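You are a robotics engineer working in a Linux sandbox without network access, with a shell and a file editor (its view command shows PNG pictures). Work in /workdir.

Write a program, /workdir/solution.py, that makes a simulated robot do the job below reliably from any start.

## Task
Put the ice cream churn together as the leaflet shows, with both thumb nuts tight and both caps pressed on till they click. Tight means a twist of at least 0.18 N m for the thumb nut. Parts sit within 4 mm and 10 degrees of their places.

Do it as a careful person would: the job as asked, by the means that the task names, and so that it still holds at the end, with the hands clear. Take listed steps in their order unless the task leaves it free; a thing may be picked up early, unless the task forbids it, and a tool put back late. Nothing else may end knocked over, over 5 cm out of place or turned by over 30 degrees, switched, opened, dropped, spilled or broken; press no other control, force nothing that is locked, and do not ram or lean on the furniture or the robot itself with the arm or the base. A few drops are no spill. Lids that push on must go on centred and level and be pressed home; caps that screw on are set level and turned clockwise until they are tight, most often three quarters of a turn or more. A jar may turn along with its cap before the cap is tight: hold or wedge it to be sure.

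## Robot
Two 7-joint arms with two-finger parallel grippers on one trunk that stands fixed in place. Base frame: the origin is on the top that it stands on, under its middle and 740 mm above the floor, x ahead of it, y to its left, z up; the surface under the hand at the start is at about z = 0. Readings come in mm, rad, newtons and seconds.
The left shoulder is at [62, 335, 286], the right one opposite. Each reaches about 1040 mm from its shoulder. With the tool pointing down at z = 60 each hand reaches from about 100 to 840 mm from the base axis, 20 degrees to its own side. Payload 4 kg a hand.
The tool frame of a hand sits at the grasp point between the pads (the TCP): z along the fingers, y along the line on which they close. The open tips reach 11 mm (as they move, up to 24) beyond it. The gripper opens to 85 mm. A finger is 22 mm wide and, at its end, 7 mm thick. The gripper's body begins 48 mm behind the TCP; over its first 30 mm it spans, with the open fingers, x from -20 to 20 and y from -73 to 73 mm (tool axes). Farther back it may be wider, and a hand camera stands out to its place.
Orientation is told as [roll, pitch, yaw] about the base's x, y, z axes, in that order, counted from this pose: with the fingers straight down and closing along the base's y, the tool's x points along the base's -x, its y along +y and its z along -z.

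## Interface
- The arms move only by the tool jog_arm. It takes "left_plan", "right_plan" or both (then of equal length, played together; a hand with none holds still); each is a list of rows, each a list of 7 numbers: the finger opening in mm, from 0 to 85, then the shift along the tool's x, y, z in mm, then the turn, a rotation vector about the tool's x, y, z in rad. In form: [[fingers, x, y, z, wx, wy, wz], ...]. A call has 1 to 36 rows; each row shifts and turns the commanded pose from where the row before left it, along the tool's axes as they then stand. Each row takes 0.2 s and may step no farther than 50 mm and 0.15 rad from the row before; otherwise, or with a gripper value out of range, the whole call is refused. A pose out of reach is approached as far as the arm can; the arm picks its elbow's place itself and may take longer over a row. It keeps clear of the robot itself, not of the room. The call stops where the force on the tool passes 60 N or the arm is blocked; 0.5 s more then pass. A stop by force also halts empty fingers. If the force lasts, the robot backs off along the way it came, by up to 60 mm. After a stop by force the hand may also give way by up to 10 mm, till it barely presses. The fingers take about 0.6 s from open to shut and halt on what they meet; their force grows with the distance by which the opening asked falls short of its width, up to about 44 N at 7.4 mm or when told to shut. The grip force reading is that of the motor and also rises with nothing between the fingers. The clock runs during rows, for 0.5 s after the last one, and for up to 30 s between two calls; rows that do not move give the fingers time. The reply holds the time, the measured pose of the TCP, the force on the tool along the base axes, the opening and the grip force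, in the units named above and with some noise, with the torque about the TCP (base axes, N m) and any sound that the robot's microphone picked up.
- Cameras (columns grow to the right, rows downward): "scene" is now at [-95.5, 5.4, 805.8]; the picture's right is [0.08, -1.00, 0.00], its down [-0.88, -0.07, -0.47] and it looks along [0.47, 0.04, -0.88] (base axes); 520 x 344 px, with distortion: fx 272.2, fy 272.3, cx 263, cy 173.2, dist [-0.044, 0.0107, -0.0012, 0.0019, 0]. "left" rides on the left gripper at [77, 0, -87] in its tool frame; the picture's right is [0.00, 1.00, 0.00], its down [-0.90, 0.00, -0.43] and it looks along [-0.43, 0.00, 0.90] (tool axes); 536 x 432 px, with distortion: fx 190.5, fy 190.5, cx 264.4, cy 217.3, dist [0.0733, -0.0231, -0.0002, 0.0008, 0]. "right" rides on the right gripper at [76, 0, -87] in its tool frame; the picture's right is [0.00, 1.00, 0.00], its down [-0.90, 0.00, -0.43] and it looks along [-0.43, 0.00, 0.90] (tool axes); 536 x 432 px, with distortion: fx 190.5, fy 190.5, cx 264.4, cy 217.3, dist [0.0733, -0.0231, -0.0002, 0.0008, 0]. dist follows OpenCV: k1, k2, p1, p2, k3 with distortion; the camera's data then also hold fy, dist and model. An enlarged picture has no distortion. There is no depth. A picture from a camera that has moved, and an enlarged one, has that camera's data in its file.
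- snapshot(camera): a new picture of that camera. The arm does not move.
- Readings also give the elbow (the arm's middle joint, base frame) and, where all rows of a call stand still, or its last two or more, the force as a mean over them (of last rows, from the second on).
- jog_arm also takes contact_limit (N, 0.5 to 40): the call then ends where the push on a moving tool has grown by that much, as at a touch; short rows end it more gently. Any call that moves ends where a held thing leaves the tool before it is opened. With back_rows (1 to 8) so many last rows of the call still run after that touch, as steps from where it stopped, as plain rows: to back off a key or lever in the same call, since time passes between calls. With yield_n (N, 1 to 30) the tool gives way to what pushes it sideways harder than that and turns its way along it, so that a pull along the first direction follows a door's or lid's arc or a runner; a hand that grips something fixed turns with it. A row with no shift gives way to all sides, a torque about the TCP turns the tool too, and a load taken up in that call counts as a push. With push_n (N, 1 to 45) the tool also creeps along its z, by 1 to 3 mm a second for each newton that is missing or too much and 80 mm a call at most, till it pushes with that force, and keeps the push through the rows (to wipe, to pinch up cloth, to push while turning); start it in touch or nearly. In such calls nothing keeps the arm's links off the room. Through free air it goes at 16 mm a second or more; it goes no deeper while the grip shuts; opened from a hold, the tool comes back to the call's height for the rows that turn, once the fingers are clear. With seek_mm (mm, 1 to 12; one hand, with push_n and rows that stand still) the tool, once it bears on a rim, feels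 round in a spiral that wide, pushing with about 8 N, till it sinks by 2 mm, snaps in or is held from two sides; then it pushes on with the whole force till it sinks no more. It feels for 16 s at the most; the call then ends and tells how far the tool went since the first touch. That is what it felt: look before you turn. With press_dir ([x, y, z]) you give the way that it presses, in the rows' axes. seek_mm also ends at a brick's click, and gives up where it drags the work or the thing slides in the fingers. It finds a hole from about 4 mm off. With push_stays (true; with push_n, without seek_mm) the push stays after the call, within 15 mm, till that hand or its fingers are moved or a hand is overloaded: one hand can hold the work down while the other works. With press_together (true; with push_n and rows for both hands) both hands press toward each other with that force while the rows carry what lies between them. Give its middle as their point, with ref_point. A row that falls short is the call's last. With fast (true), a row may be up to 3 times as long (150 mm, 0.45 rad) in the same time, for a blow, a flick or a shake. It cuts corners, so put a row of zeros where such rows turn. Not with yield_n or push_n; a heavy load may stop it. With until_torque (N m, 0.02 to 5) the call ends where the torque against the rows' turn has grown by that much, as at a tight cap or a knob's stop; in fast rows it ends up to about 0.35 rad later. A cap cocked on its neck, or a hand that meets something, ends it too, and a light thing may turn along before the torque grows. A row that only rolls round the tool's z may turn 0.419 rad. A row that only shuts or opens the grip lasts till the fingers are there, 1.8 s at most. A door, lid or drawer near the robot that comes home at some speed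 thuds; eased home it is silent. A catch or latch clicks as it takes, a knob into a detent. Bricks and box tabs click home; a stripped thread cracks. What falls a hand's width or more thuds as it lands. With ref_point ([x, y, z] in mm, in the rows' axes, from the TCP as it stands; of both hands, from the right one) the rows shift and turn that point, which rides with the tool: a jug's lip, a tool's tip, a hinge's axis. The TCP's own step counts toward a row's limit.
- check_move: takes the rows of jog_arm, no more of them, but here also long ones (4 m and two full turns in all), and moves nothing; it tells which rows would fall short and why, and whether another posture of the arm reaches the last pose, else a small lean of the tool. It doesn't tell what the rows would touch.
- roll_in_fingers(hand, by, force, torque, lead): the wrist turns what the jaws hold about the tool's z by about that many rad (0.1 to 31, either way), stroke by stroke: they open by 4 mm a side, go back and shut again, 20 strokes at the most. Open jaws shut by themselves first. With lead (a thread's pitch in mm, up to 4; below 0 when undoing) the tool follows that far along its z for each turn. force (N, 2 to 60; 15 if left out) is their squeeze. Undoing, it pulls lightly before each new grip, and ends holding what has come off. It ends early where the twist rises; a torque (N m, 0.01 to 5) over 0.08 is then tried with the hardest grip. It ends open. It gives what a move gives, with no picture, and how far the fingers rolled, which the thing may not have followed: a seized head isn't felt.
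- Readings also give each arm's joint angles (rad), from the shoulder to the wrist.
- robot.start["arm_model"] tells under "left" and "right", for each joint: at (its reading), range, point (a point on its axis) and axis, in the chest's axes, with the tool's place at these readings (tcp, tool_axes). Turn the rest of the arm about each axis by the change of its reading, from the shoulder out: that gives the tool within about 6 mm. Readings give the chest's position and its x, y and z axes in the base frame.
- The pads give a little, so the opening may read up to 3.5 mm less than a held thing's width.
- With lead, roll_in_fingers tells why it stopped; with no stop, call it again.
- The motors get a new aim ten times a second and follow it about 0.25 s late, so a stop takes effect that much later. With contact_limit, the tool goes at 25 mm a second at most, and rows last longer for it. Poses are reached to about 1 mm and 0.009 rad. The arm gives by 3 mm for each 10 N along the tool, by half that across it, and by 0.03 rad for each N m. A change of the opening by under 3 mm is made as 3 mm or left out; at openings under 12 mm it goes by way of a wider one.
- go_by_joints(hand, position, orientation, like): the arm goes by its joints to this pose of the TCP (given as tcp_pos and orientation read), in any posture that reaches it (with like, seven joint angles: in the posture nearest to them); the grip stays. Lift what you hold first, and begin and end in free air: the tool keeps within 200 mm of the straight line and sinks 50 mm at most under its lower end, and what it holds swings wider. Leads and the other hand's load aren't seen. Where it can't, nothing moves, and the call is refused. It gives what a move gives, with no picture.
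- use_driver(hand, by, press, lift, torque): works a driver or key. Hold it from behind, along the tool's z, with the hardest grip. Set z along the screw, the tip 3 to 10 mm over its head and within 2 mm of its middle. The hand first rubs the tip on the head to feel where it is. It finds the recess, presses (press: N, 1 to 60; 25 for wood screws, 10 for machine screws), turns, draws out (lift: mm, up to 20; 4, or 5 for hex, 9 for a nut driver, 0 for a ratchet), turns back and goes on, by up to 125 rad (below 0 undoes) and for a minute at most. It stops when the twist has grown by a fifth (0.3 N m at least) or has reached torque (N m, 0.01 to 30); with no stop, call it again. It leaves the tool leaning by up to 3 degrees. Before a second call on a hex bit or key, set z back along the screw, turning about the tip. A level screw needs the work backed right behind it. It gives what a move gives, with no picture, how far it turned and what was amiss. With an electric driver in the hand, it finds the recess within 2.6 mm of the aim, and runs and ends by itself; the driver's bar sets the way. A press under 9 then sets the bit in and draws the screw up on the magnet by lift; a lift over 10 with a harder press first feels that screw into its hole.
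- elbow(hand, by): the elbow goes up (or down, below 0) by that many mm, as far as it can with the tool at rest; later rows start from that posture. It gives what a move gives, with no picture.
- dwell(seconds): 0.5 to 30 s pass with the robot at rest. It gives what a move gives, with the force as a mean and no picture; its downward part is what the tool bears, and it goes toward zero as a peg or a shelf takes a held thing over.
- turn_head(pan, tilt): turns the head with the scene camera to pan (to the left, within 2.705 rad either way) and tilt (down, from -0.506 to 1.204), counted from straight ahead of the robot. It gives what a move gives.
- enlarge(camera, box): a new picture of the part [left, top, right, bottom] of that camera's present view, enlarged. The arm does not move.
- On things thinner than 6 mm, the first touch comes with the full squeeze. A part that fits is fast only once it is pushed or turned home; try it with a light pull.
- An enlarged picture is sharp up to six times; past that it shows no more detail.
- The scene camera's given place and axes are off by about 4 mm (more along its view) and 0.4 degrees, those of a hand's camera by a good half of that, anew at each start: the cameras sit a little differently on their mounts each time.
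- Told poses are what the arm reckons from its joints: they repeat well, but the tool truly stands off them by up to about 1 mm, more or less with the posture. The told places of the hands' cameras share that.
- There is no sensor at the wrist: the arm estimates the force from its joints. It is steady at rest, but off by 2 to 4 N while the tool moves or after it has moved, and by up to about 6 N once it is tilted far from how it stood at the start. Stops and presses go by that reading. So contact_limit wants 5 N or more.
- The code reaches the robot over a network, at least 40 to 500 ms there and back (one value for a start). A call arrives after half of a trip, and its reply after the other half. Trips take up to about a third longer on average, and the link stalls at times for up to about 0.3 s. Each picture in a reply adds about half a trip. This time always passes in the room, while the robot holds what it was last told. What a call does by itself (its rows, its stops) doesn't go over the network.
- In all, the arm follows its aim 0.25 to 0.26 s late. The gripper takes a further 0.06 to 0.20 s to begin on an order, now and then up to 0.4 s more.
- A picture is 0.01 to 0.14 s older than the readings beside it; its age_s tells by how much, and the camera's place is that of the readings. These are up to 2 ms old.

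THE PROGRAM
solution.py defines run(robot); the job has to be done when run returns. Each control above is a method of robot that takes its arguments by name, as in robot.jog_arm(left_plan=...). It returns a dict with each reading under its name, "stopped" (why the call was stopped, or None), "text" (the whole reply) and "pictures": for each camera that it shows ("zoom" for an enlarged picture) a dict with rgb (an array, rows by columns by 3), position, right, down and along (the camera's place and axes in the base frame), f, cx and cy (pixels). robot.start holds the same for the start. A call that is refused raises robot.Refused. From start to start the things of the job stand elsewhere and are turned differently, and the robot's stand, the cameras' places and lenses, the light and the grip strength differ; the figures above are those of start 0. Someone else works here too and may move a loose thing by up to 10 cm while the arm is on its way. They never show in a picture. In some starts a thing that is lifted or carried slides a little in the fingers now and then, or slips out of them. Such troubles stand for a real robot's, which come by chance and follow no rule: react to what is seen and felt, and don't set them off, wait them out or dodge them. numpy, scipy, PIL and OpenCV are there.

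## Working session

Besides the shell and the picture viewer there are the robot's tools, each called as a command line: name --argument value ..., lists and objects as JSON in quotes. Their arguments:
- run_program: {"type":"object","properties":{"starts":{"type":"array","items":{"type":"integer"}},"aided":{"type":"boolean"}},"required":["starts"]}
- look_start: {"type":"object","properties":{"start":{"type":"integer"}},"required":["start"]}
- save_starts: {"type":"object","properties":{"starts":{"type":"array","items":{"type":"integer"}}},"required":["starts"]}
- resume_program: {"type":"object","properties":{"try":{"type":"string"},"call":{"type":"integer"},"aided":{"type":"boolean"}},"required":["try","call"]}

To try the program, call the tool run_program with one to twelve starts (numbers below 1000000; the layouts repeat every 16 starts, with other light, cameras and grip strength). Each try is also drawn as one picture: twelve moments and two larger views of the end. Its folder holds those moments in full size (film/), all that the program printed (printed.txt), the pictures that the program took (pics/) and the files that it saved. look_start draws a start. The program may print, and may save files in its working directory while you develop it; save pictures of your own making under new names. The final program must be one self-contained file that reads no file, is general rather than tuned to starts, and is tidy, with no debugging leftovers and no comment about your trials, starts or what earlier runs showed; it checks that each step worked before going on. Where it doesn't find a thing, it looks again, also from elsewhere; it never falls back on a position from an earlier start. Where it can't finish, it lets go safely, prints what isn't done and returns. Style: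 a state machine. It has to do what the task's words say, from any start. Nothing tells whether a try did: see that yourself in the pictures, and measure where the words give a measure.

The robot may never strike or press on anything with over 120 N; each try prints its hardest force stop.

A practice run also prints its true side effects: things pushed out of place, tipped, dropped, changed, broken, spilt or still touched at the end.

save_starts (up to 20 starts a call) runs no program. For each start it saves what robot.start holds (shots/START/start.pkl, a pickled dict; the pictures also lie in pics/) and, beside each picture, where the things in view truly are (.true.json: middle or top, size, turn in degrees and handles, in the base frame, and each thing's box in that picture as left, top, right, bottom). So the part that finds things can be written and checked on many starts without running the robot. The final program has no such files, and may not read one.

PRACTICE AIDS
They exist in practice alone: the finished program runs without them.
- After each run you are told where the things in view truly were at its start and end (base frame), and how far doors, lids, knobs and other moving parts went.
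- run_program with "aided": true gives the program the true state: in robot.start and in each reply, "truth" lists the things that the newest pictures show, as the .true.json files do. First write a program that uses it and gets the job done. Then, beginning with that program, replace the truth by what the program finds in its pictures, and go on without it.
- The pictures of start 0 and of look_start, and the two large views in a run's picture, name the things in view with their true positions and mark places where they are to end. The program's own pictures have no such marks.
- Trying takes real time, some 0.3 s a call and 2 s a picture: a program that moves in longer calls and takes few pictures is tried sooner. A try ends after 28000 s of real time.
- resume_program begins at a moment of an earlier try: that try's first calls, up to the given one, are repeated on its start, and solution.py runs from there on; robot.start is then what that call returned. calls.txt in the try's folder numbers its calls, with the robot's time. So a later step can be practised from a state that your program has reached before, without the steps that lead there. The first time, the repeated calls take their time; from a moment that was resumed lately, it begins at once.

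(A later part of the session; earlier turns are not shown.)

```bash
cd /workdir; cat src/a_geom.py src/b_shapes.py
```

```text
"""Put the ice cream churn together as its leaflet shows.

Lengths are in mm and angles in rad. Poses are 4 x 4 matrices. A part's own frame has its origin
in the middle of its underside, z up, and x along its long side.
"""
import re
from functools import lru_cache
from itertools import islice, product

import cv2
import numpy as np
from scipy.ndimage import maximum_filter1d
from scipy.optimize import least_squares
from scipy.spatial.transform import Rotation

UP = np.array([0.0, 0.0, 1.0])
TOOL_DOWN = np.diag([-1.0, 1.0, -1.0, 1.0])
BALL = np.array([way / np.linalg.norm(way) for way in np.array(list(product((-1, 0, 1), repeat=3))) if way.any()])


# ---------------------------------------------------------------------------------- poses

def pose(shift=(0, 0, 0), turn=(0, 0, 0)):
    matrix = np.eye(4)
    matrix[:3, :3] = cv2.Rodrigues(np.array(turn, float))[0]
    matrix[:3, 3] = shift
    return matrix


def upright(x, y, z=0.0, yaw=0.0):
    return pose((x, y, z), (0, 0, yaw))


def inverse(matrix):
    result = np.eye(4)
    result[:3, :3] = matrix[:3, :3].T
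    result[:3, 3] = -matrix[:3, :3].T @ matrix[:3, 3]
    return result


def apply(matrix, points):
    return np.asarray(points, float) @ matrix[:3, :3].T + matrix[:3, 3]


def shifted(matrix, shift):
    result = matrix.copy()
    result[:3, 3] += shift
    return result


def raised(matrix, height):
    return shifted(matrix, UP * height)


def at_height(matrix, z):
    return raised(matrix, z - matrix[2, 3])


def turn_of(matrix):
    return Rotation.from_matrix(matrix[:3, :3]).as_rotvec()


def yaw_of(matrix):
    return np.arctan2(matrix[1, 0], matrix[0, 0])


def lean_of(matrix):
    return np.arccos(min(1.0, abs(matrix[2, 2])))


def wrap(angle, period=2 * np.pi):
    return (angle + period / 2) % period - period / 2


def apart(a, b):
    """The level distance between two poses."""
    return np.linalg.norm(a[:2, 3] - b[:2, 3])


def angle_between(a, b):
    return np.linalg.norm(turn_of(inverse(a) @ b))


def heading(angle):
    return np.array([np.cos(angle), np.sin(angle), 0.0])


def tool_pose(point, facing, lean=0.0):
    """Fingers down at the point, the camera on the side `facing`, leaning away from the camera."""
    return upright(*point, facing + np.pi) @ TOOL_DOWN @ pose(turn=(0, lean, 0))


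def facing_and_lean(tool):
    facing = np.arctan2(-tool[0, 1], tool[1, 1]) + np.pi
    return facing, np.arctan2(tool[:3, 2] @ heading(facing), -tool[2, 2])


def backed_off(tool, distance):
    return tool @ pose(-distance * UP)


# ---------------------------------------------------------------------------------- shapes

class Shape:
    """The edges that a camera can see on a thing, and the convex solids that hide them."""

    def __init__(self):
        self.points, self.tangents, self.flanks, self.solids = [], [], [], []
        self.walls = []

    def ring(self, radius, z, at=(0, 0), span=(0, 2 * np.pi), step=1.2):
        count = int(np.clip(radius * (span[1] - span[0]) / step, 10, 90))
        angle = span[0] + (np.arange(count) + 0.5) * (span[1] - span[0]) / count
        cos, sin = np.cos(angle), np.sin(angle)
        self.points.append(np.c_[at[0] + radius * cos, at[1] + radius * sin, np.full(count, z)])
        self.tangents.append(np.c_[-sin, cos, np.zeros(count)])
        return self

    def line(self, start, end, step=1.2):
        start, end = np.array(start, float), np.array(end, float)
        length = np.linalg.norm(end - start)
        count = int(np.clip(length / step, 3, 24))
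        self.points.append(start + np.outer((np.arange(count) + 1) / (count + 1), end - start))
        self.tangents.append(np.tile((end - start) / length, (count, 1)))
        return self

    def oblong(self, half_x, half_y, z, at=(0, 0), step=1.2):
        corners = [(at[0] + i * half_x, at[1] + j * half_y, z)
                   for i, j in ((-1, -1), (1, -1), (1, 1), (-1, 1))]
        for start, end in zip(corners, corners[1:] + corners[:1]):
            self.line(start, end, step)
        return self

    def uprights(self, half_x, half_y, low, high, at=(0, 0)):
        for i, j in ((-1, -1), (1, -1), (1, 1), (-1, 1)):
            x, y = at[0] + i * half_x, at[1] + j * half_y
            self.line((x, y, low), (x, y, high), 3.0)
        return self

    def box(self, low, high):
        self.solids.append((np.r_[np.eye(3), -np.eye(3)], np.r_[high, np.negative(low)]))
        return self

    def prism(self, corners, low, high):
        corners = np.array(corners, float)
        sides = np.roll(corners, -1, 0) - corners
        normals = np.c_[sides[:, 1], -sides[:, 0]] / np.linalg.norm(sides, axis=1)[:, None]
        self.solids.append((np.r_[np.c_[normals, np.zeros(len(corners))], [UP, -UP]],
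                            np.r_[(normals * corners).sum(1), high, -low]))
        return self

    def turned(self, profile, at=(0, 0), flanks=True):
        """A round body with a convex profile of (radius, z), from the bottom up."""
        angle = np.arange(32) * np.pi / 16
        normals, offsets = [[UP, -UP]], [[profile[-1][1], -profile[0][1]]]
        for (r0, z0), (r1, z1) in zip(profile, profile[1:]):
            slope = (r0 - r1) / (z1 - z0)
            normal = np.c_[np.cos(angle), np.sin(angle), np.full(32, slope)] / np.hypot(1, slope)
            rim = np.c_[at[0] + r0 * np.cos(angle), at[1] + r0 * np.sin(angle), np.full(32, z0)]
            normals.append(normal)
            offsets.append((normal * rim).sum(1))
            if flanks and z1 - z0 > 3:
                self.flanks.append((np.array(at, float), r0, z0, r1, z1))
        self.solids.append((np.concatenate(normals), np.concatenate(offsets)))
        return self

    def wall(self, inner, outer, height):
        """The wall of an open round vessel."""
        self.walls.append((inner, outer, height))
        return self

    def including(self, other, place):
        """Take in the edges of another shape that stands on this one."""
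        self.points += [apply(place, points) for points in other.points]
        self.tangents += [tangents @ place[:3, :3].T for tangents in other.tangents]
        self.flanks += [(apply(place, (*at, 0))[:2], r0, z0 + place[2, 3], r1, z1 + place[2, 3])
                        for at, r0, z0, r1, z1 in other.flanks]
        return self

    def outline(self, eye, screens=(), margin=0.6):
        """Points and tangents of the edges seen from the eye; screens are (shape, pose) in the way."""
        contour = Shape()
        for at, r0, z0, r1, z1 in self.flanks:
            offset = eye[:2] - at
            reach = (r0 + (r1 - r0) * (eye[2] - z0) / (z1 - z0)) / max(np.linalg.norm(offset), 1e-6)
            if abs(reach) < 0.6:
                for sign in (-1, 1):
                    way = heading(np.arctan2(offset[1], offset[0]) + sign * np.arccos(reach))[:2]
                    contour.line((*(at + r0 * way), z0), (*(at + r1 * way), z1), 2.0)
        points = np.concatenate(self.points + contour.points)
        tangents = np.concatenate(self.tangents + contour.tangents)
        seen = ~self.hides(points, eye, -0.2)
        for shape, place in screens:
            back = inverse(place)
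            seen &= ~shape.hides(apply(back, points), apply(back, eye), margin)
        return points[seen], tangents[seen]

    def hides(self, points, eye, margin):
        """Which of the lines from the points to the eye pass through one of the solids."""
        hidden = np.zeros(len(points), bool)
        for normals, offsets in self.solids:
            room = offsets + margin - points @ normals.T
            rate = (eye - points) @ normals.T
            crossing = room / np.where(np.abs(rate) < 1e-9, 1e-9, rate)
            leave = np.where(rate > -1e-9, crossing, 1.0).min(1)
            enter = np.where(rate <= -1e-9, crossing, 0.0).max(1)
            hidden |= np.maximum(enter, 0.0) < np.minimum(leave, 1.0)
        for inner, outer, height in self.walls:
            ways, distances = eye - points, np.linalg.norm(points[:, :2], axis=1)
            radii = np.select([distances < inner - 1, distances > outer + 1], [inner - 1, outer + 1],
                              (inner + outer) / 2)
            lengths = np.maximum((ways[:, :2] ** 2).sum(1), 1e-9)
            nearest = -(points[:, :2] * ways[:, :2]).sum(1) / lengths
            halves = np.sqrt(np.maximum(nearest ** 2 - (distances ** 2 - radii ** 2) / lengths, 0))
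            for crossing in (nearest - halves, nearest + halves):
                below_rim = points[:, 2] + crossing * ways[:, 2] < height
                hidden |= (halves > 0) & (crossing > 0) & (crossing < 1) & below_rim
        return hidden


STUD_OFFSET, STUD_TOP, EAR_TOP, TUB_RIM, TUB_FLOOR = 99.0, 162.0, 138.0, 122.0, 12.0
BLADE_OFFSET, BLADE_TOP, BAR_TOP, SHAFT_TOP = 32.0, 80.0, 34.0, 166.0
SOCKET_TOP, PIN_OFFSET, PIN_TOP, CRANK_TOP = 27.0, 66.0, 74.0, 15.0
THREAD_PITCH, THREAD_LENGTH, RACK_TOP = 1.0, 6.0, 22.0
RACK_PLACES = [upright(x, 0, z, np.pi / 2) for x, z in ((0, 0), (105, RACK_TOP), (165, RACK_TOP))]


def ears_shape():
    shape = Shape()
    for sign in (-1, 1):
        stud, ear = (sign * STUD_OFFSET, 0), (sign * 100.25, 0)
        shape.oblong(12.75, 15, EAR_TOP, ear).ring(2.0, STUD_TOP, stud)
        shape.turned([(3, EAR_TOP), (3, STUD_TOP - 1.5), (2, STUD_TOP)], stud)
        shape.box((ear[0] - 12.75, -15, TUB_RIM), (ear[0] + 12.75, 15, EAR_TOP))
    return shape


def tub_shape():
    return ears_shape().ring(78, TUB_RIM).ring(88, TUB_RIM).wall(78, 88, TUB_RIM)


def rack_shape():
    shape = Shape().oblong(130, 30, RACK_TOP, (80, 0)).including(dasher_shape(), RACK_PLACES[0])
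    return shape.including(scraper_shape(), RACK_PLACES[1]).including(scraper_shape(), RACK_PLACES[2])


def can_shape():
    shape = Shape().ring(46.9, 105.6).ring(49.6, 105.6)
    return shape.ring(5.5, SOCKET_TOP, step=1.0).ring(10.3, SOCKET_TOP, step=2.0).wall(47, 50, 105.6)


def dasher_shape():
    shape = Shape().oblong(2.7, 1.2, SHAFT_TOP, step=0.5).oblong(4, 2.5, SHAFT_TOP - 3.1, step=0.8)
    shape.uprights(4, 2.5, 139, SHAFT_TOP - 3.1).box((-4, -2.5, 138), (4, 2.5, SHAFT_TOP - 3.1))
    shape.turned([(5, BAR_TOP), (5, 136)])
    shape.oblong(44, 6, BAR_TOP, step=2.5).box((-44, -6, BAR_TOP - 8), (44, 6, BAR_TOP))
    for sign in (-1, 1):
        x = sign * BLADE_OFFSET
        shape.oblong(3.9, 0.7, BLADE_TOP, (x, 0), 0.8).oblong(5, 2, BLADE_TOP - 4, (x, 0))
        shape.box((x - 5, -2, BAR_TOP), (x + 5, 2, BLADE_TOP - 4))
    return shape


def scraper_shape():
    shape = Shape().oblong(5.4, 2.35, 57, step=0.8).oblong(11, 5.9, 57).oblong(11, 5.5, 0.3, step=0.8)
    shape.flanks = [(np.array(corner), 1.2, 0, 1.2, 57) for corner in product((-9.8, 9.8), (-4.8, 4.8))]
    return shape.box((-10.5, -5.4, 0), (10.5, 5.4, 57))


def lid_shape():
    shape = Shape().ring(6.05, 25, step=0.7).ring(14.5, 25).ring(51.9, 9.4, step=4)
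    return shape.turned([(15, 11), (15, 25)], flanks=False).turned([(51, 6), (51, 9)], flanks=False)


def bridge_shape():
    shape = Shape().ring(5.9, 9.8)
    for sign in (-1, 1):
        at = (sign * STUD_OFFSET, 0)
        shape.ring(3.55, 9.8, at).ring(12.9, 9.8, at, (-sign * np.pi / 2, np.pi - sign * np.pi / 2), 2.5)
        for side in (-1, 1):
            shape.line((0, side * 21.2, 9.8), (at[0], side * 12.9, 9.8), 5)
    return shape.prism([(-111, -11), (0, -21), (111, -11), (111, 11), (0, 21), (-111, 11)], 0, 9.8)


def collar_shape():
    shape = Shape().ring(5.45, 8, step=0.7).ring(13, 7.6).ring(13, 0.9)
    return shape.turned([(13, 0), (13, 7.6)])


def nut_shape():
    shape = Shape().ring(3.3, 16, step=0.5).ring(12.15, 16).ring(13.15, 15).ring(13.15, 4.8)
    shape.ring(3.2, 0, step=0.7).ring(7.3, 0).ring(8, 0.7).ring(8, 3.8).turned([(7.3, 0), (8, 0.7), (8, 3.8)])
    return shape.ring(12.1, 3.8).turned([(12.1, 3.8), (13.15, 4.8), (13.15, 15), (12.15, 16)])


def crank_shape():
    top = CRANK_TOP - 0.1
    shape = Shape().oblong(4.1, 2.6, top, step=0.6).ring(13, top, span=(np.pi / 2, 1.5 * np.pi))
    shape.ring(10, top, (PIN_OFFSET, 0), (-np.pi / 2, np.pi / 2))
    for side in (-1, 1):
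        shape.line((0, side * 13, top), (PIN_OFFSET, side * 10, top), 3)
    shape.ring(1.5, PIN_TOP, (PIN_OFFSET, 0))
    shape.turned([(4, top), (4, PIN_TOP - 4), (1.5, PIN_TOP)], (PIN_OFFSET, 0))
    return shape.prism([(-11, -12), (74, -9), (74, 9), (-11, 12)], 0, top)


def grip_shape():
    shape = Shape().ring(4.5, 50, step=0.6).ring(10.5, 50).ring(4.5, 0, step=0.6).ring(10.5, 0)
    return shape.turned([(10.5, 0), (12.9, 8), (13.9, 25), (12.9, 42), (10.5, 50)])


def shaft_cap_shape():
    shape = Shape().ring(8.3, 17).ring(11, 10.4).ring(11, 0.9).ring(10.1, 0)
    return shape.turned([(10.1, 0), (11, 0.9), (11, 10.4), (8.3, 17)])


def grip_cap_shape():
    shape = Shape().ring(6.05, 15, step=0.8).ring(8.05, 8.4, step=0.8).ring(8.05, 1, step=0.8)
    return shape.ring(7.1, 0).ring(3.6, 0, step=0.6).turned([(7.1, 0), (8.05, 1), (8.05, 8.4), (6.05, 15)])


def fingertip(gap):
    """How far the finger tips reach beyond the TCP at this opening."""
    return np.sqrt(57.15 ** 2 - (gap / 2 - 4.9) ** 2) - 32.6


def gripper_blocks(gap):
    """The corners of boxes that make up a hand, in the tool's frame."""
    tip = fingertip(gap)
    spans = [((-half, half), (sign * (gap / 2 + inner), sign * (gap / 2 + outer)), (low, high))
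             for sign in (-1, 1) for inner, outer, half, low, high in
             ((0.6, 7, 11, tip - 37.5, tip), (7, 16, 8, tip - 45, tip - 6), (1, 36, 18, -90, tip - 39))]
    return [np.array(list(product(*span))) for span in spans + [((-20, 20), (-45, 45), (-100, -48))]]


def gripper_shape(gap):
    shape = Shape()
    for corners in gripper_blocks(gap):
        shape.box(corners.min(0), corners.max(0))
    return shape


def gripper_hull(gap):
    """Points on the outside of a hand, its camera and its wrist, in the tool's frame."""
    tip, points = fingertip(gap), []
    for half, y, z in ((11, gap / 2, tip), (11, gap / 2 + 7, tip), (8, gap / 2 + 15, tip - 7),
                       (14, gap / 2 + 23, tip - 39), (15, gap / 2 + 34, -40), (20, 0, -48), (20, 20, -48),
                       (10, 0, -48), (26, 0, -64), (15, 58 + gap / 6, -57), (15, 63 + gap / 9, -76)):
        points += [(x, sign * y, z) for x in (-half, 0, half) for sign in (-1, 1)]
    for x, half, z in ((-54, 17, -81), (-35, 17, -81), (62, 13, -91), (85, 13, -81), (98, 13, -102),
                       (80, 45, -122), (80, 45, -165)):
        points += [(x, y, z) for y in (-half, 0, half)]
    for radius, z in ((36, -85), (42, -140), (46, -200), (48, -260), (52, -320)):
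        points += [radius * heading(angle) + UP * z for angle in np.arange(12) * np.pi / 6]
    return np.array(points, float)
```

```bash
cd /workdir; cat src/c_fit.py src/d_parts.py
```

```text
# ---------------------------------------------------------------------------------- pictures

class View:
    """A picture with its camera's pose. For a hand's camera, `tool` is the pose of that hand."""

    def __init__(self, picture, tool=None, gap=None, mount=None):
        self.rgb = picture["rgb"]
        self.focal = np.array([picture["f"], picture.get("fy", picture["f"])])
        self.centre = np.array([picture["cx"], picture["cy"]])
        self.distortion = picture.get("dist")
        self.picture = picture
        if tool is None:
            axes = np.c_[picture["right"], picture["down"], picture["along"]]
            self.camera = pose(picture["position"], Rotation.from_matrix(axes).as_rotvec())
        else:
            self.camera = tool @ mount
        self.tool, self.gap = tool, gap
        self.blurred = {}

    def pixels(self, points):
        """Where points, given in the camera's frame, lie in the picture."""
        depth = np.maximum(points[..., 2], 1e-3)
        x, y = points[..., 0] / depth, points[..., 1] / depth
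        if self.distortion is not None:
            k1, k2, p1, p2, k3 = self.distortion
            r2 = np.minimum(x * x + y * y, 3.2)
            scale = 1 + r2 * (k1 + r2 * (k2 + r2 * k3))
            x, y = (x * scale + 2 * p1 * x * y + p2 * (r2 + 2 * x * x),
                    y * scale + p1 * (r2 + 2 * y * y) + 2 * p2 * x * y)
        return np.stack([x, y], -1) * self.focal + self.centre

    def project(self, points):
        return self.pixels(apply(inverse(self.camera), points))

    def covers(self, pixels, border=2):
        height, width = self.rgb.shape[:2]
        return ((pixels[..., 0] > border) & (pixels[..., 0] < width - 1 - border)
                & (pixels[..., 1] > border) & (pixels[..., 1] < height - 1 - border))

    def frame_round(self, points, margin):
        """A box of the picture's own proportions that holds the points and a margin in mm round them."""
        points, size = apply(inverse(self.camera), points), np.array(self.rgb.shape[1::-1], float)
        pixels, margin = self.pixels(points), margin * self.focal[0] / max(points[:, 2].min(), 50)
        low, high = np.clip([pixels.min(0) - margin, pixels.max(0) + margin], 0, size)
        extent = size * np.clip(((high - low) / size).max(), 1 / 6, 1)
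        corner = np.clip((low + high - extent) / 2, 0, size - extent)
        return [int(value) for value in (*corner, *(corner + extent))]

    def colours(self, pixels, blur):
        """Lab colours at the pixels, in the picture blurred by so many pixels."""
        blur = round(blur, 1)
        if blur not in self.blurred:
            lab = cv2.cvtColor(self.rgb.astype(np.float32) / 255, cv2.COLOR_RGB2LAB)
            self.blurred[blur] = cv2.GaussianBlur(lab, (0, 0), blur)
        return sample(self.blurred[blur], pixels)


def sample(image, pixels):
    flat = pixels.reshape(-1, 2).astype(np.float32)
    grid = np.zeros(((len(flat) // 1024 + 1) * 1024, 2), np.float32)
    grid[:len(flat)] = flat
    values = cv2.remap(image, grid.reshape(-1, 1024, 2), None, cv2.INTER_LINEAR,
                       borderMode=cv2.BORDER_REPLICATE)
    values = values.reshape(len(grid), -1)[:len(flat)]
    return values.reshape(*pixels.shape[:-1], values.shape[1])


class Edges:
    """The edges of a shape that one view should show, with their normals in its picture."""

    def __init__(self, shape, place, view, screens=(), camera=None, margin=0.6):
        camera = view.camera if camera is None else camera
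        back = inverse(place)
        screens = [(other, back @ where) for other, where in screens]
        if view.tool is not None:
            screens.append((gripper_shape(view.gap), back @ view.tool))
        points, tangents = shape.outline(apply(back, camera[:3, 3]), screens, margin)
        into_camera = inverse(camera) @ place
        pixels = view.pixels(apply(into_camera, points))
        along = view.pixels(apply(into_camera, points + 0.1 * tangents)) - pixels
        length = np.linalg.norm(along, axis=1)
        self.scale = view.focal[0] / max(np.median(apply(into_camera, points)[:, 2]), 1) if len(points) else 1.0
        keep = view.covers(pixels, 4) & (length > 0.02 * self.scale)
        self.view, self.points, self.pixels = view, points[keep], pixels[keep]
        self.along = along[keep] / length[keep, None]
        self.normals = self.along[:, ::-1] * (1, -1)

    def blur_at(self, place, mark, radius):
        """How many mm a mark on the shape can shift unnoticed, going by the edges near it."""
        close = np.linalg.norm(self.points - mark, axis=1) < radius
        points = apply(place, self.points[close])
        rates = np.array([((self.view.project(points + way) - self.pixels[close]) * self.normals[close]).sum(1)
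                          for way in np.eye(3)[:2]])
        return 1 / np.sqrt(np.linalg.eigvalsh(rates @ rates.T)[0] + 0.01)

    def support(self, pixels, blur):
        """How well the picture shows these edges at each of several placings, from 0 to 1."""
        def contrast(way):
            step = way * max(1.0, blur)
            return np.linalg.norm(self.view.colours(pixels + step, blur)
                                  - self.view.colours(pixels - step, blur), axis=-1)
        across = np.maximum(contrast(self.normals) - contrast(self.along), 0)
        return (across / (across + 5)).sum(-1)

    def offsets(self, reach):
        """For each point, how many pixels away the nearest clear edge lies, and how clear it is."""
        steps = np.arange(-np.ceil(reach) - 2, np.ceil(reach) + 2.1, 0.5)
        across = self.pixels[:, None] + steps[None, :, None] * self.normals[:, None]
        profile = sum(self.view.colours(across + k * self.along[:, None], 0.9) for k in (-1.5, 0, 1.5)) / 3
        slope = np.linalg.norm(profile[:, 4:] - profile[:, :-4], axis=-1)
        before, middle, after = slope[:, :-2], slope[:, 1:-1], slope[:, 2:]
        clarity = middle ** 2 / (middle ** 2 + 9)
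        steps = steps[3:-3]
        merit = (middle >= before) * (middle > after) * clarity * np.exp(-0.5 * (steps / (0.7 * reach)) ** 2)
        rows, best = np.arange(len(merit)), merit.argmax(1)
        before, middle, after = before[rows, best], middle[rows, best], after[rows, best]
        fine = 0.25 * (before - after) / np.minimum(before - 2 * middle + after, -1e-6)
        return steps[best] + np.clip(fine, -0.3, 0.3), clarity[rows, best] * (merit[rows, best] > 0)


def adjust(shape, views, model, spread, screens=(), reaches=(5, 3.5, 2.5, 2, 1.5, 1.5), start=None):
    """Fit the parameters of model(parameters, view) -> (place, camera) to the edges in the views.

    `spread` is the likely size of each parameter. Returns them and the share of edges confirmed,
    taken in the direction in which it is least.
    """
    spread = np.asarray(spread, float)
    values = np.zeros(len(spread)) if start is None else np.array(start, float)
    share = 0.0
    for reach in reaches:
        matrix, vector = np.diag(spread ** -2), -values / spread ** 2
        confirmed, expected = np.zeros((2, 2)), 3 * np.eye(2)
        for view in views:
            place, camera = model(values, view)
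            edges = Edges(shape, place, view, screens, camera)
            if len(edges.points) < 6:
                continue
            offsets, clarity = edges.offsets(reach)
            rates = []
            for nudge in np.diag(spread * 1e-2):
                place, camera = model(values + nudge, view)
                moved = view.pixels(apply(inverse(camera) @ place, edges.points))
                rates.append(((moved - edges.pixels) * edges.normals).sum(1) / nudge.sum())
            rates = np.array(rates).T
            weights = 0.5 * clarity / (1 + (offsets / (0.5 * reach)) ** 2)
            matrix = matrix + rates.T @ (rates * weights[:, None])
            vector = vector + rates.T @ (weights * offsets)
            confirmed += edges.normals.T * (clarity * (np.abs(offsets) < 1.2)) @ edges.normals
            expected += edges.normals.T @ edges.normals
        values = values + np.linalg.solve(matrix, vector)
        share = np.linalg.eigvals(np.linalg.solve(expected, confirmed)).real.min()
    return values, share


def scan(shape, views, place, candidates, step, screens=()):
    """How well the views show the shape at each of many poses that lie `step` mm apart around `place`."""
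    total = np.zeros(len(candidates))
    for view in views:
        edges = Edges(shape, place, view, screens)
        if len(edges.points) < 6:
            continue
        blur = float(np.clip(0.5 * step * edges.scale, 0.9, 6))
        for first in range(0, len(candidates), 500):
            into_camera = inverse(view.camera) @ candidates[first:first + 500]
            points = edges.points @ into_camera[:, :3, :3].transpose(0, 2, 1) + into_camera[:, None, :3, 3]
            total[first:first + 500] += edges.support(view.pixels(points), blur) - 0.25 * len(edges.points)
    return total


def spaced(extent, step):
    return np.arange(-int(extent / step), int(extent / step) + 1) * step


def spread_out(places, extent, step):
    """Each of the poses, shifted over a level square."""
    shifts = np.zeros((len(spaced(extent, step)) ** 2, 4, 4))
    shifts[:, :2, 3] = np.stack(np.meshgrid(spaced(extent, step), spaced(extent, step)), -1).reshape(-1, 2)
    return (np.asarray(places)[:, None] + shifts).reshape(-1, 4, 4)


def peaks(places, scores, count, distance):
    """The indices of the best poses that lie at least so far apart."""
    scores, picked = scores.copy(), []
    while len(picked) < count and scores.max(initial=-np.inf) > -np.inf:
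        picked.append(scores.argmax())
        scores[np.linalg.norm(places[:, :3, 3] - places[picked[-1], :3, 3], axis=1) < distance] = -np.inf
    return picked


def level_search(shape, views, foot, lie, extent, swing=0.0, screens=(), count=4, cells=14):
    """The likeliest feet of a shape within `extent` mm and `swing` rad of one, keeping its height."""
    size = np.sqrt((apply(lie, np.concatenate(shape.points))[:, :2] ** 2).sum(1).mean())
    step = max(extent / cells, 0.4)
    feet = spread_out([foot @ upright(0, 0, 0, yaw) for yaw in spaced(swing, step / size)], extent, step)
    feet = feet[peaks(feet, scan(shape, views, foot @ lie, feet @ lie, step, screens), count, 2 * step)]
    if step <= 0.4:
        return list(feet)
    return [level_search(shape, views, foot, lie, 1.6 * step, min(swing, 1.6 * step / size), screens, 1, 4)[0]
            for foot in feet]


def clearest(fits):
    """Of (pose, share) pairs, the one with the greatest share."""
    return max(fits, key=lambda fit: fit[1])


def nudged(place, values, pivot):
    """A pose shifted along and turned about the axes of the frame `pivot`."""
    return pivot @ pose(values[:3], values[3:]) @ inverse(pivot) @ place


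def settle_on_edges(shape, views, place, spread, screens=(), pivot=None):
    """Refine a pose. `spread` tells how far it may shift along and turn about the pivot's axes."""
    pivot = place if pivot is None else pivot
    values, share = adjust(shape, views, lambda values, view: (nudged(place, values, pivot), view.camera),
                           spread, screens)
    return nudged(place, values, pivot), share


def slide_search(shape, view, place, pivot, swing, twist, screens, extent=10, step=1.25, count=4):
    """The likeliest poses of a shape that may have slid between pads that close along the pivot's y.

    It may also have turned about that axis by up to `swing`, and about the pivot's z by up to `twist`.
    """
    turns = np.array([nudged(place, (0, 0, 0, 0, pitch, yaw), pivot)
                      for pitch in spaced(swing, step / 32) for yaw in spaced(twist, step / 64)])
    shifts = np.array([pose(pivot[:3, :3] @ (x, 0, z)) - np.eye(4) for x, z in product(spaced(extent, step), repeat=2)])
    places = (turns[:, None] + shifts).reshape(-1, 4, 4)
    places = places[peaks(places, scan(shape, [view], place, places, step, screens), count, 3 * step)]
    if count == 1:
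        return list(places)
    return [slide_search(shape, view, place, pivot, 0.12, twist / 4, screens, 2, 0.5, 1)[0] for place in places]


# ---------------------------------------------------------------------------------- parts

ROUND = np.pi / 12
TALL, LEAFLET_TOP, MAST = 2000.0, 265.0, (-10.0, 0.0)
LEAST_LEAN, MOST_LEAN = -0.88, 1.06

# Colours against the table's: the logs of brightness, red / green and blue / green, and how much
# the brightness counts.
RED, BLUE, BRASS = (-0.25, 0.65, 0.18, 0.15), (-0.2, -0.53, 0.69, 0.15), (-0.1, 0.0, -0.42, 0.08)
STEEL, WHITE, BLACK = (0.2, -0.23, 0.26, 0.04), (0.48, -0.2, 0.23, 0.15), (-0.6, -0.22, 0.26, 0.2)
WALNUT, BEECH = (-0.43, 0.19, -0.18, 0.2), (0.33, -0.1, 0.04, 0.2)


class Hold:
    """A way to pinch a part: the tool's pose in the part's frame, how wide the part is there, how
    far it reaches up between the fingers, and the middle of the pinch in the tool's frame."""

    def __init__(self, tool, width, depth, middle):
        self.tool, self.width, self.depth, self.middle = tool, width, depth, middle
        self.opening = max(width + 12.0, 22.0)


class Pinch:
    """A spot (x, y) of a resting part where the fingers can take it from above, `width` apart, with their
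    tips `tips` above the table and `depth` below the top. The hand's camera is then on one of the `sides`."""

    def __init__(self, width, tips, depth, x=0, y=0, sides=(0,), effort=0):
        self.width, self.tips, self.depth, self.x, self.y = width, tips, depth, x, y
        self.sides, self.effort = sides, effort

    def holds(self, rest, lean):
        tip = fingertip(self.width)
        point = np.array([self.x, self.y, self.tips + 11 * abs(np.sin(lean))])
        tools = [tool_pose(point + 7 * np.clip(lean / 0.3, -1, 1) * heading(side), side, lean) for side in self.sides]
        return [Hold(inverse(rest.lie) @ backed_off(tool, tip), self.width, self.depth, UP * (tip - self.depth / 2))
                for tool in tools]


class Rest:
    """One way in which a part lies still.

    `lie` is the part's pose in a level frame under it, its foot. It looks the same when the foot
    turns by `period`. To right it, fingers that close along the foot's y take it `width` apart at
    one of the `pivots`. `spares` are pinches that only serve to put it elsewhere.
    """

    def __init__(self, lie, period, width=0, pivots=(), spares=(), tips_into=None):
        self.lie, self.period, self.width, self.pivots = lie, period, width, pivots
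        self.spares, self.tips_into = spares, tips_into

    def turns(self, foot):
        """The part's poses on this foot that cannot be told apart."""
        return [turned @ self.lie for turned in turns_of(foot, self.period)]

    def foot_of(self, place):
        return place @ inverse(self.lie)


def on_side(height, middle, width, pivots, spin=0.0, period=2 * np.pi, length=None, spares=()):
    """The rest of a part that is spun about its axis and then laid down with its top toward +x."""
    lie = pose(UP * height, (0, np.pi / 2, 0)) @ upright(0, 0, 0, spin) @ pose(np.negative(middle))
    by_the_ends = [Pinch(length, 0.5, 2 * height, sides=(np.pi / 2, -np.pi / 2))] if length else []
    return [Rest(lie, period, width, pivots, [*by_the_ends, *spares])]


def on_cone(radius, shoulder, slope):
    """The rest of a cap that lies on its tapering top, which begins at the height `shoulder`."""
    lie = pose(UP * radius * np.cos(slope), (0, np.pi / 2 + slope, 0)) @ pose(-UP * shoulder)
    return [Rest(lie, 2 * np.pi, 2 * radius, [UP * (shoulder - 3)], [Pinch(2 * radius, 0.5, 2 * radius, -2)])]


def on_side_or_head(radius, height, pivot):
    side, = on_side(radius, UP * height / 2, 2 * radius, [UP * pivot], length=height)
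    return [side, Rest(pose(UP * height, (0, np.pi, 0)), ROUND, 2 * radius, [UP * pivot], tips_into=side)]


class Kind:
    """What is known beforehand about one sort of thing.

    `shape` holds its sharp edges, `rough` also those that only serve to tell it from afar.
    `discs` (x, y, radius, top) cover its bulk. It looks the same after a turn by `period`.
    `pinches` take it to its seat while it stands, `spares` elsewhere. `toppled` are its other rests.
    """

    def __init__(self, name, shape, colour, discs, period, pinches=(), toppled=(), spares=(), rough=None):
        self.name, self.shape, self.rough, self.colour = name, shape, rough or shape, colour
        self.discs, self.pinches = np.array(discs, float), pinches
        self.standing = Rest(np.eye(4), period, spares=spares)
        self.rests = [self.standing, *toppled]
        self.height = self.discs[:, 3].max()
        rims = np.array([(x, y, top) + radius * heading(angle) for x, y, radius, top in self.discs
                         for angle in np.arange(12) * np.pi / 6])
        self.corners = np.concatenate([rims, rims * (1, 1, 0), self.discs[:, :3] * (1, 1, 0)])
        self.compact = np.ptp(self.corners, axis=0).max() < 30

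    def standing_holds(self, pinch, lean):
        """The holds of a pinch on the standing part that keep the hand off its taller bits."""
        taller = self.discs[self.discs[:, 3] > pinch.tips + pinch.depth + 2]
        return [hold for hold in pinch.holds(self.standing, lean)
                if all(clearance(apply(backed_off(hold.tool, distance), gripper_hull(hold.opening)), taller) > 3
                       for distance in (0, 8, 16, 24))]

    def righting_holds(self, source, target):
        for pivot, side, lean in product(source.pivots, (0, np.pi), np.arange(-5, 7) * np.pi / 18):
            tool = inverse(source.lie) @ tool_pose(apply(source.lie, pivot), side, lean)
            last_lean = facing_and_lean(target.lie @ tool)[1]
            if LEAST_LEAN < last_lean < MOST_LEAN:
                yield 3 * (lean ** 2 + last_lean ** 2), deepest_hold(tool, source, target)

    @lru_cache(maxsize=None)
    def holds(self, source, target):
        """(effort, hold) of the holds that take the part from one rest to another or, with None, to its seat."""
        if source is self.standing:
            leans = LEANS[:1] if target is None and self in (CAN, SCRAPER, NUT) else LEANS
            holds = [(pinch.effort + 10 * abs(lean), hold) for lean, pinch in product(leans, self.pinches)
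                     for hold in self.standing_holds(pinch, lean)]
        else:
            holds = list(self.righting_holds(source, target or self.standing))
        if target is source:
            holds += [(4 + pinch.effort + 10 * abs(lean) + abs(pinch.x) / 20, hold)
                      for lean, pinch in product(STEEP_LEANS, source.spares) for hold in pinch.holds(source, lean)]
        return sorted(holds, key=lambda hold: hold[0])


def deepest_hold(tool, source, target):
    """The hold whose pads best cover the tool's point while their corners stay above the table."""
    def merit(tip):
        corners = apply(tool, [tip + (11, 0, 0), tip - (11, 0, 0)])
        drop = max(0.0, 0.5 - apply(target.lie, corners)[:, 2].min())
        if apply(source.lie, corners)[:, 2].min() < 0.5 or drop > 5:
            return -np.inf
        return min(tip[2], 11 - abs(tip[0])) + 0.1 * tip[2] - 0.4 * drop

    tip = max((np.array([x, 0, z]) for x in np.arange(-9, 9.1, 1) for z in np.arange(-3, 13, 0.5)), key=merit)
    middle = UP * fingertip(source.width) - tip
    return Hold(tool @ pose(-middle), source.width, tip[2] + max(22, 1.2 * (source.lie @ tool)[2, 3]), middle)


def leaflet_point(x, z):
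    return x, z / 1.8 - 96, z


LEANS = (0.0, 0.2, -0.2, 0.4, -0.4, 0.6, -0.6)
STEEP_LEANS = (*LEANS, 0.8, -0.8)
LEAFLET = Kind("leaflet", None, WHITE, [(x, y, 8.5, min(LEAFLET_TOP, 1.8 * (y + 106)))
                                        for x in np.linspace(-204, 204, 35) for y in np.linspace(-90, 90, 16)],
               2 * np.pi)
RACK = Kind("rack", rack_shape(), BEECH, [(x, y, 12, RACK_TOP) for x in np.linspace(-41, 201, 17) for y in (-20, 0, 20)]
            + [(*place[:2, 3], 4, 68) for place in RACK_PLACES[1:]], 2 * np.pi)
TUB = Kind("tub", ears_shape(), RED, [(0, 0, 89, TUB_RIM)] + [
    disc for x in (-100, 100) for disc in ((x, 0, 19, EAR_TOP), (x, 0, 5, STUD_TOP))], np.pi, rough=tub_shape())
CAN = Kind("cream can", can_shape(), STEEL, [(0, 0, 50, 106)], ROUND, [Pinch(4, 82, 24, y=y) for y in (-48, 48)],
           on_side(50, (0, 0, 53), 4, [(0, -48, 96), (0, 48, 96)]))
DASHER = Kind("dasher", dasher_shape(), STEEL, [(0, 0, 5, SHAFT_TOP)] + [
    disc for x in (-1, 1) for disc in ((x * 32, 0, 6, 80), (x * 37, 0, 9, 34), (x * 18, 0, 9, 34))],
    np.pi, [Pinch(5, 140, 26)], on_side(5.6, (0, 0, 70), 10, [(0, 0, 126)], np.pi / 2, spares=[
        Pinch(10, 0.5, 10, x, y, (0, np.pi), abs(y) / 16)
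        for x, y in ((-60, 0), (-12, 0), (25, 0), (-8, 32), (-8, -32))]))
SCRAPER = Kind("scraper", scraper_shape(), BEECH, [(-5, 0, 8, 57), (5, 0, 8, 57)], np.pi,
               [Pinch(12, 42, 15, -3), Pinch(12, 42, 15, -3, sides=(np.pi,), effort=2)],
               on_side(6, (0, 0, 28.5), 22, [(0, 0, 38)], np.pi / 2, np.pi, 57)
               + on_side(11, (0, 0, 28.5), 12, [(0, 0, 38)], 0, np.pi, 57), [Pinch(22, 35, 22, sides=(np.pi / 2,))])
LID = Kind("lid", lid_shape(), STEEL, [(0, 0, 52, 10), (0, 0, 15, 25)], ROUND, [Pinch(30, 12.5, 12.5)])
BRIDGE = Kind("bridge", bridge_shape(), RED, [(x, 0, 21.5 - 0.08 * abs(x), 10) for x in np.linspace(-99, 99, 13)],
              np.pi, [Pinch(42, 0.3, 9.7)], spares=[Pinch(43 - abs(x) / 6, 0.3, 9.7, x) for x in (-75, -40, 40, 75)])
COLLAR = Kind("collar", collar_shape(), WHITE, [(0, 0, 13, 8)], ROUND, [Pinch(26, 0.2, 7.8)],
              on_side(13, (0, 0, 4), 26, [(0, 0, 6)], 0, np.pi, 8))
NUT = Kind("thumb nut", nut_shape(), BRASS, [(0, 0, 13, 16)], ROUND, [Pinch(26, 3, 13)], on_side_or_head(13, 16, 11))
CRANK = Kind("crank arm", crank_shape(), RED, [(x, 0, 13 - x / 22, CRANK_TOP) for x in (0, 17, 33, 50, 66)]
             + [(PIN_OFFSET, 0, 4, PIN_TOP)], 2 * np.pi, [Pinch(25, 1.5, 13.5, x, 0, (0, np.pi)) for x in (4, 19, 34)],
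             on_side(11.5, (33, 0, 15), 8, [(PIN_OFFSET, 0, 46)], 1.525)
             + on_side(11.5, (33, 0, 15), 8, [(PIN_OFFSET, 0, 46)], -1.525),
             [Pinch(8, 42, 32, PIN_OFFSET, 0, np.arange(12) * np.pi / 6)])
SHAFT_CAP = Kind("shaft cap", shaft_cap_shape(), BLACK, [(0, 0, 11, 18)], ROUND, [Pinch(22, 0.5, 17.5)],
                 on_side_or_head(11, 17.5, 7.5) + on_cone(11, 10.4, 0.345))
GRIP = Kind("crank grip", grip_shape(), WALNUT, [(0, 0, 14, 50)], ROUND, [Pinch(28, 14, 36)],
            on_side(14, (0, 0, 25), 28, [(0, 0, 25)], 0, np.pi, 50))
GRIP_CAP = Kind("grip cap", grip_cap_shape(), BLUE, [(0, 0, 8, 16)], ROUND, [Pinch(16, 0.4, 15.6)],
                on_side_or_head(8, 15.5, 6) + on_cone(8, 8.4, 0.31))
RACKED = (DASHER, SCRAPER, SCRAPER)


class Part:
    """One thing on the table, where it was last seen and how it lay. `upset` says that it has been
    dropped or put down, so that it may have toppled."""

    def __init__(self, kind, place, rest=None):
        self.kind, self.place, self.rest = kind, place, rest or kind.standing
        self.fitted, self.held, self.upset = kind is TUB, False, False

    def corners(self):
        return apply(self.place, self.kind.corners)

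    def turn_like(self, place):
        """Of the poses that cannot be told apart, take the one that is turned most like this one."""
        self.place = min(self.rest.turns(self.rest.foot_of(self.place)), key=lambda turn: angle_between(turn, place))

    def sits_as(self, place):
        """Whether a pose is no higher than this part's and turned like it."""
        turn = wrap(yaw_of(place) - yaw_of(self.place), self.rest.period)
        return place[2, 3] < self.place[2, 3] + 3.5 and abs(turn) <= ROUND / 2

    def discs(self):
        discs = self.kind.discs
        if self.rest is self.kind.standing:
            tops = apply(self.place, discs[:, [0, 1, 3]])
            return np.c_[tops[:, :2], discs[:, 2], tops[:, 2]]
        middles = np.array([(*apply(self.place, (x, y, z)), radius) for x, y, radius, top in discs
                            for z in np.linspace(0, top, int(top / radius) + 2)])
        return np.c_[middles[:, [0, 1, 3]], middles[:, 2] + middles[:, 3] * np.sin(lean_of(self.place))]


def turns_of(place, period):
    return [place @ upright(0, 0, 0, yaw) for yaw in np.arange(0, 2 * np.pi - 1e-6, period)]


def between_pads(in_hand, hold):
    """A part's pose in the tool's frame, once the closing fingers have centred and squared it."""
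    centred = inverse(hold.tool)
    centred[[0, 2], 3] = in_hand[[0, 2], 3]
    return centred


def near(discs, points, within):
    """Those discs that may lie within so many mm of the points."""
    low, high = points[:, :2].min(0), points[:, :2].max(0)
    return discs[np.linalg.norm(discs[:, :2] - np.clip(discs[:, :2], low, high), axis=1) < discs[:, 2] + within]


def level_gaps(points, discs):
    return np.hypot(points[:, :1] - discs[:, 0], points[:, 1:2] - discs[:, 1]) - discs[:, 2]


def clearance(points, discs):
    """How far the points stay beside or above the discs, up to 60 mm."""
    discs = near(discs, points, 60)
    return np.maximum(level_gaps(points, discs), points[:, 2:] - discs[:, 3]).min(initial=60)


def headroom(points, discs, beside):
    """How far the points stay above the table and above those discs that they come near."""
    discs = near(discs, points, beside)
    close = level_gaps(points, discs) < np.where(discs[:, 3] < TALL, beside, 0)
    return (points[:, 2] - np.where(close, discs[:, 3], 0.0).max(1, initial=0)).min()
```

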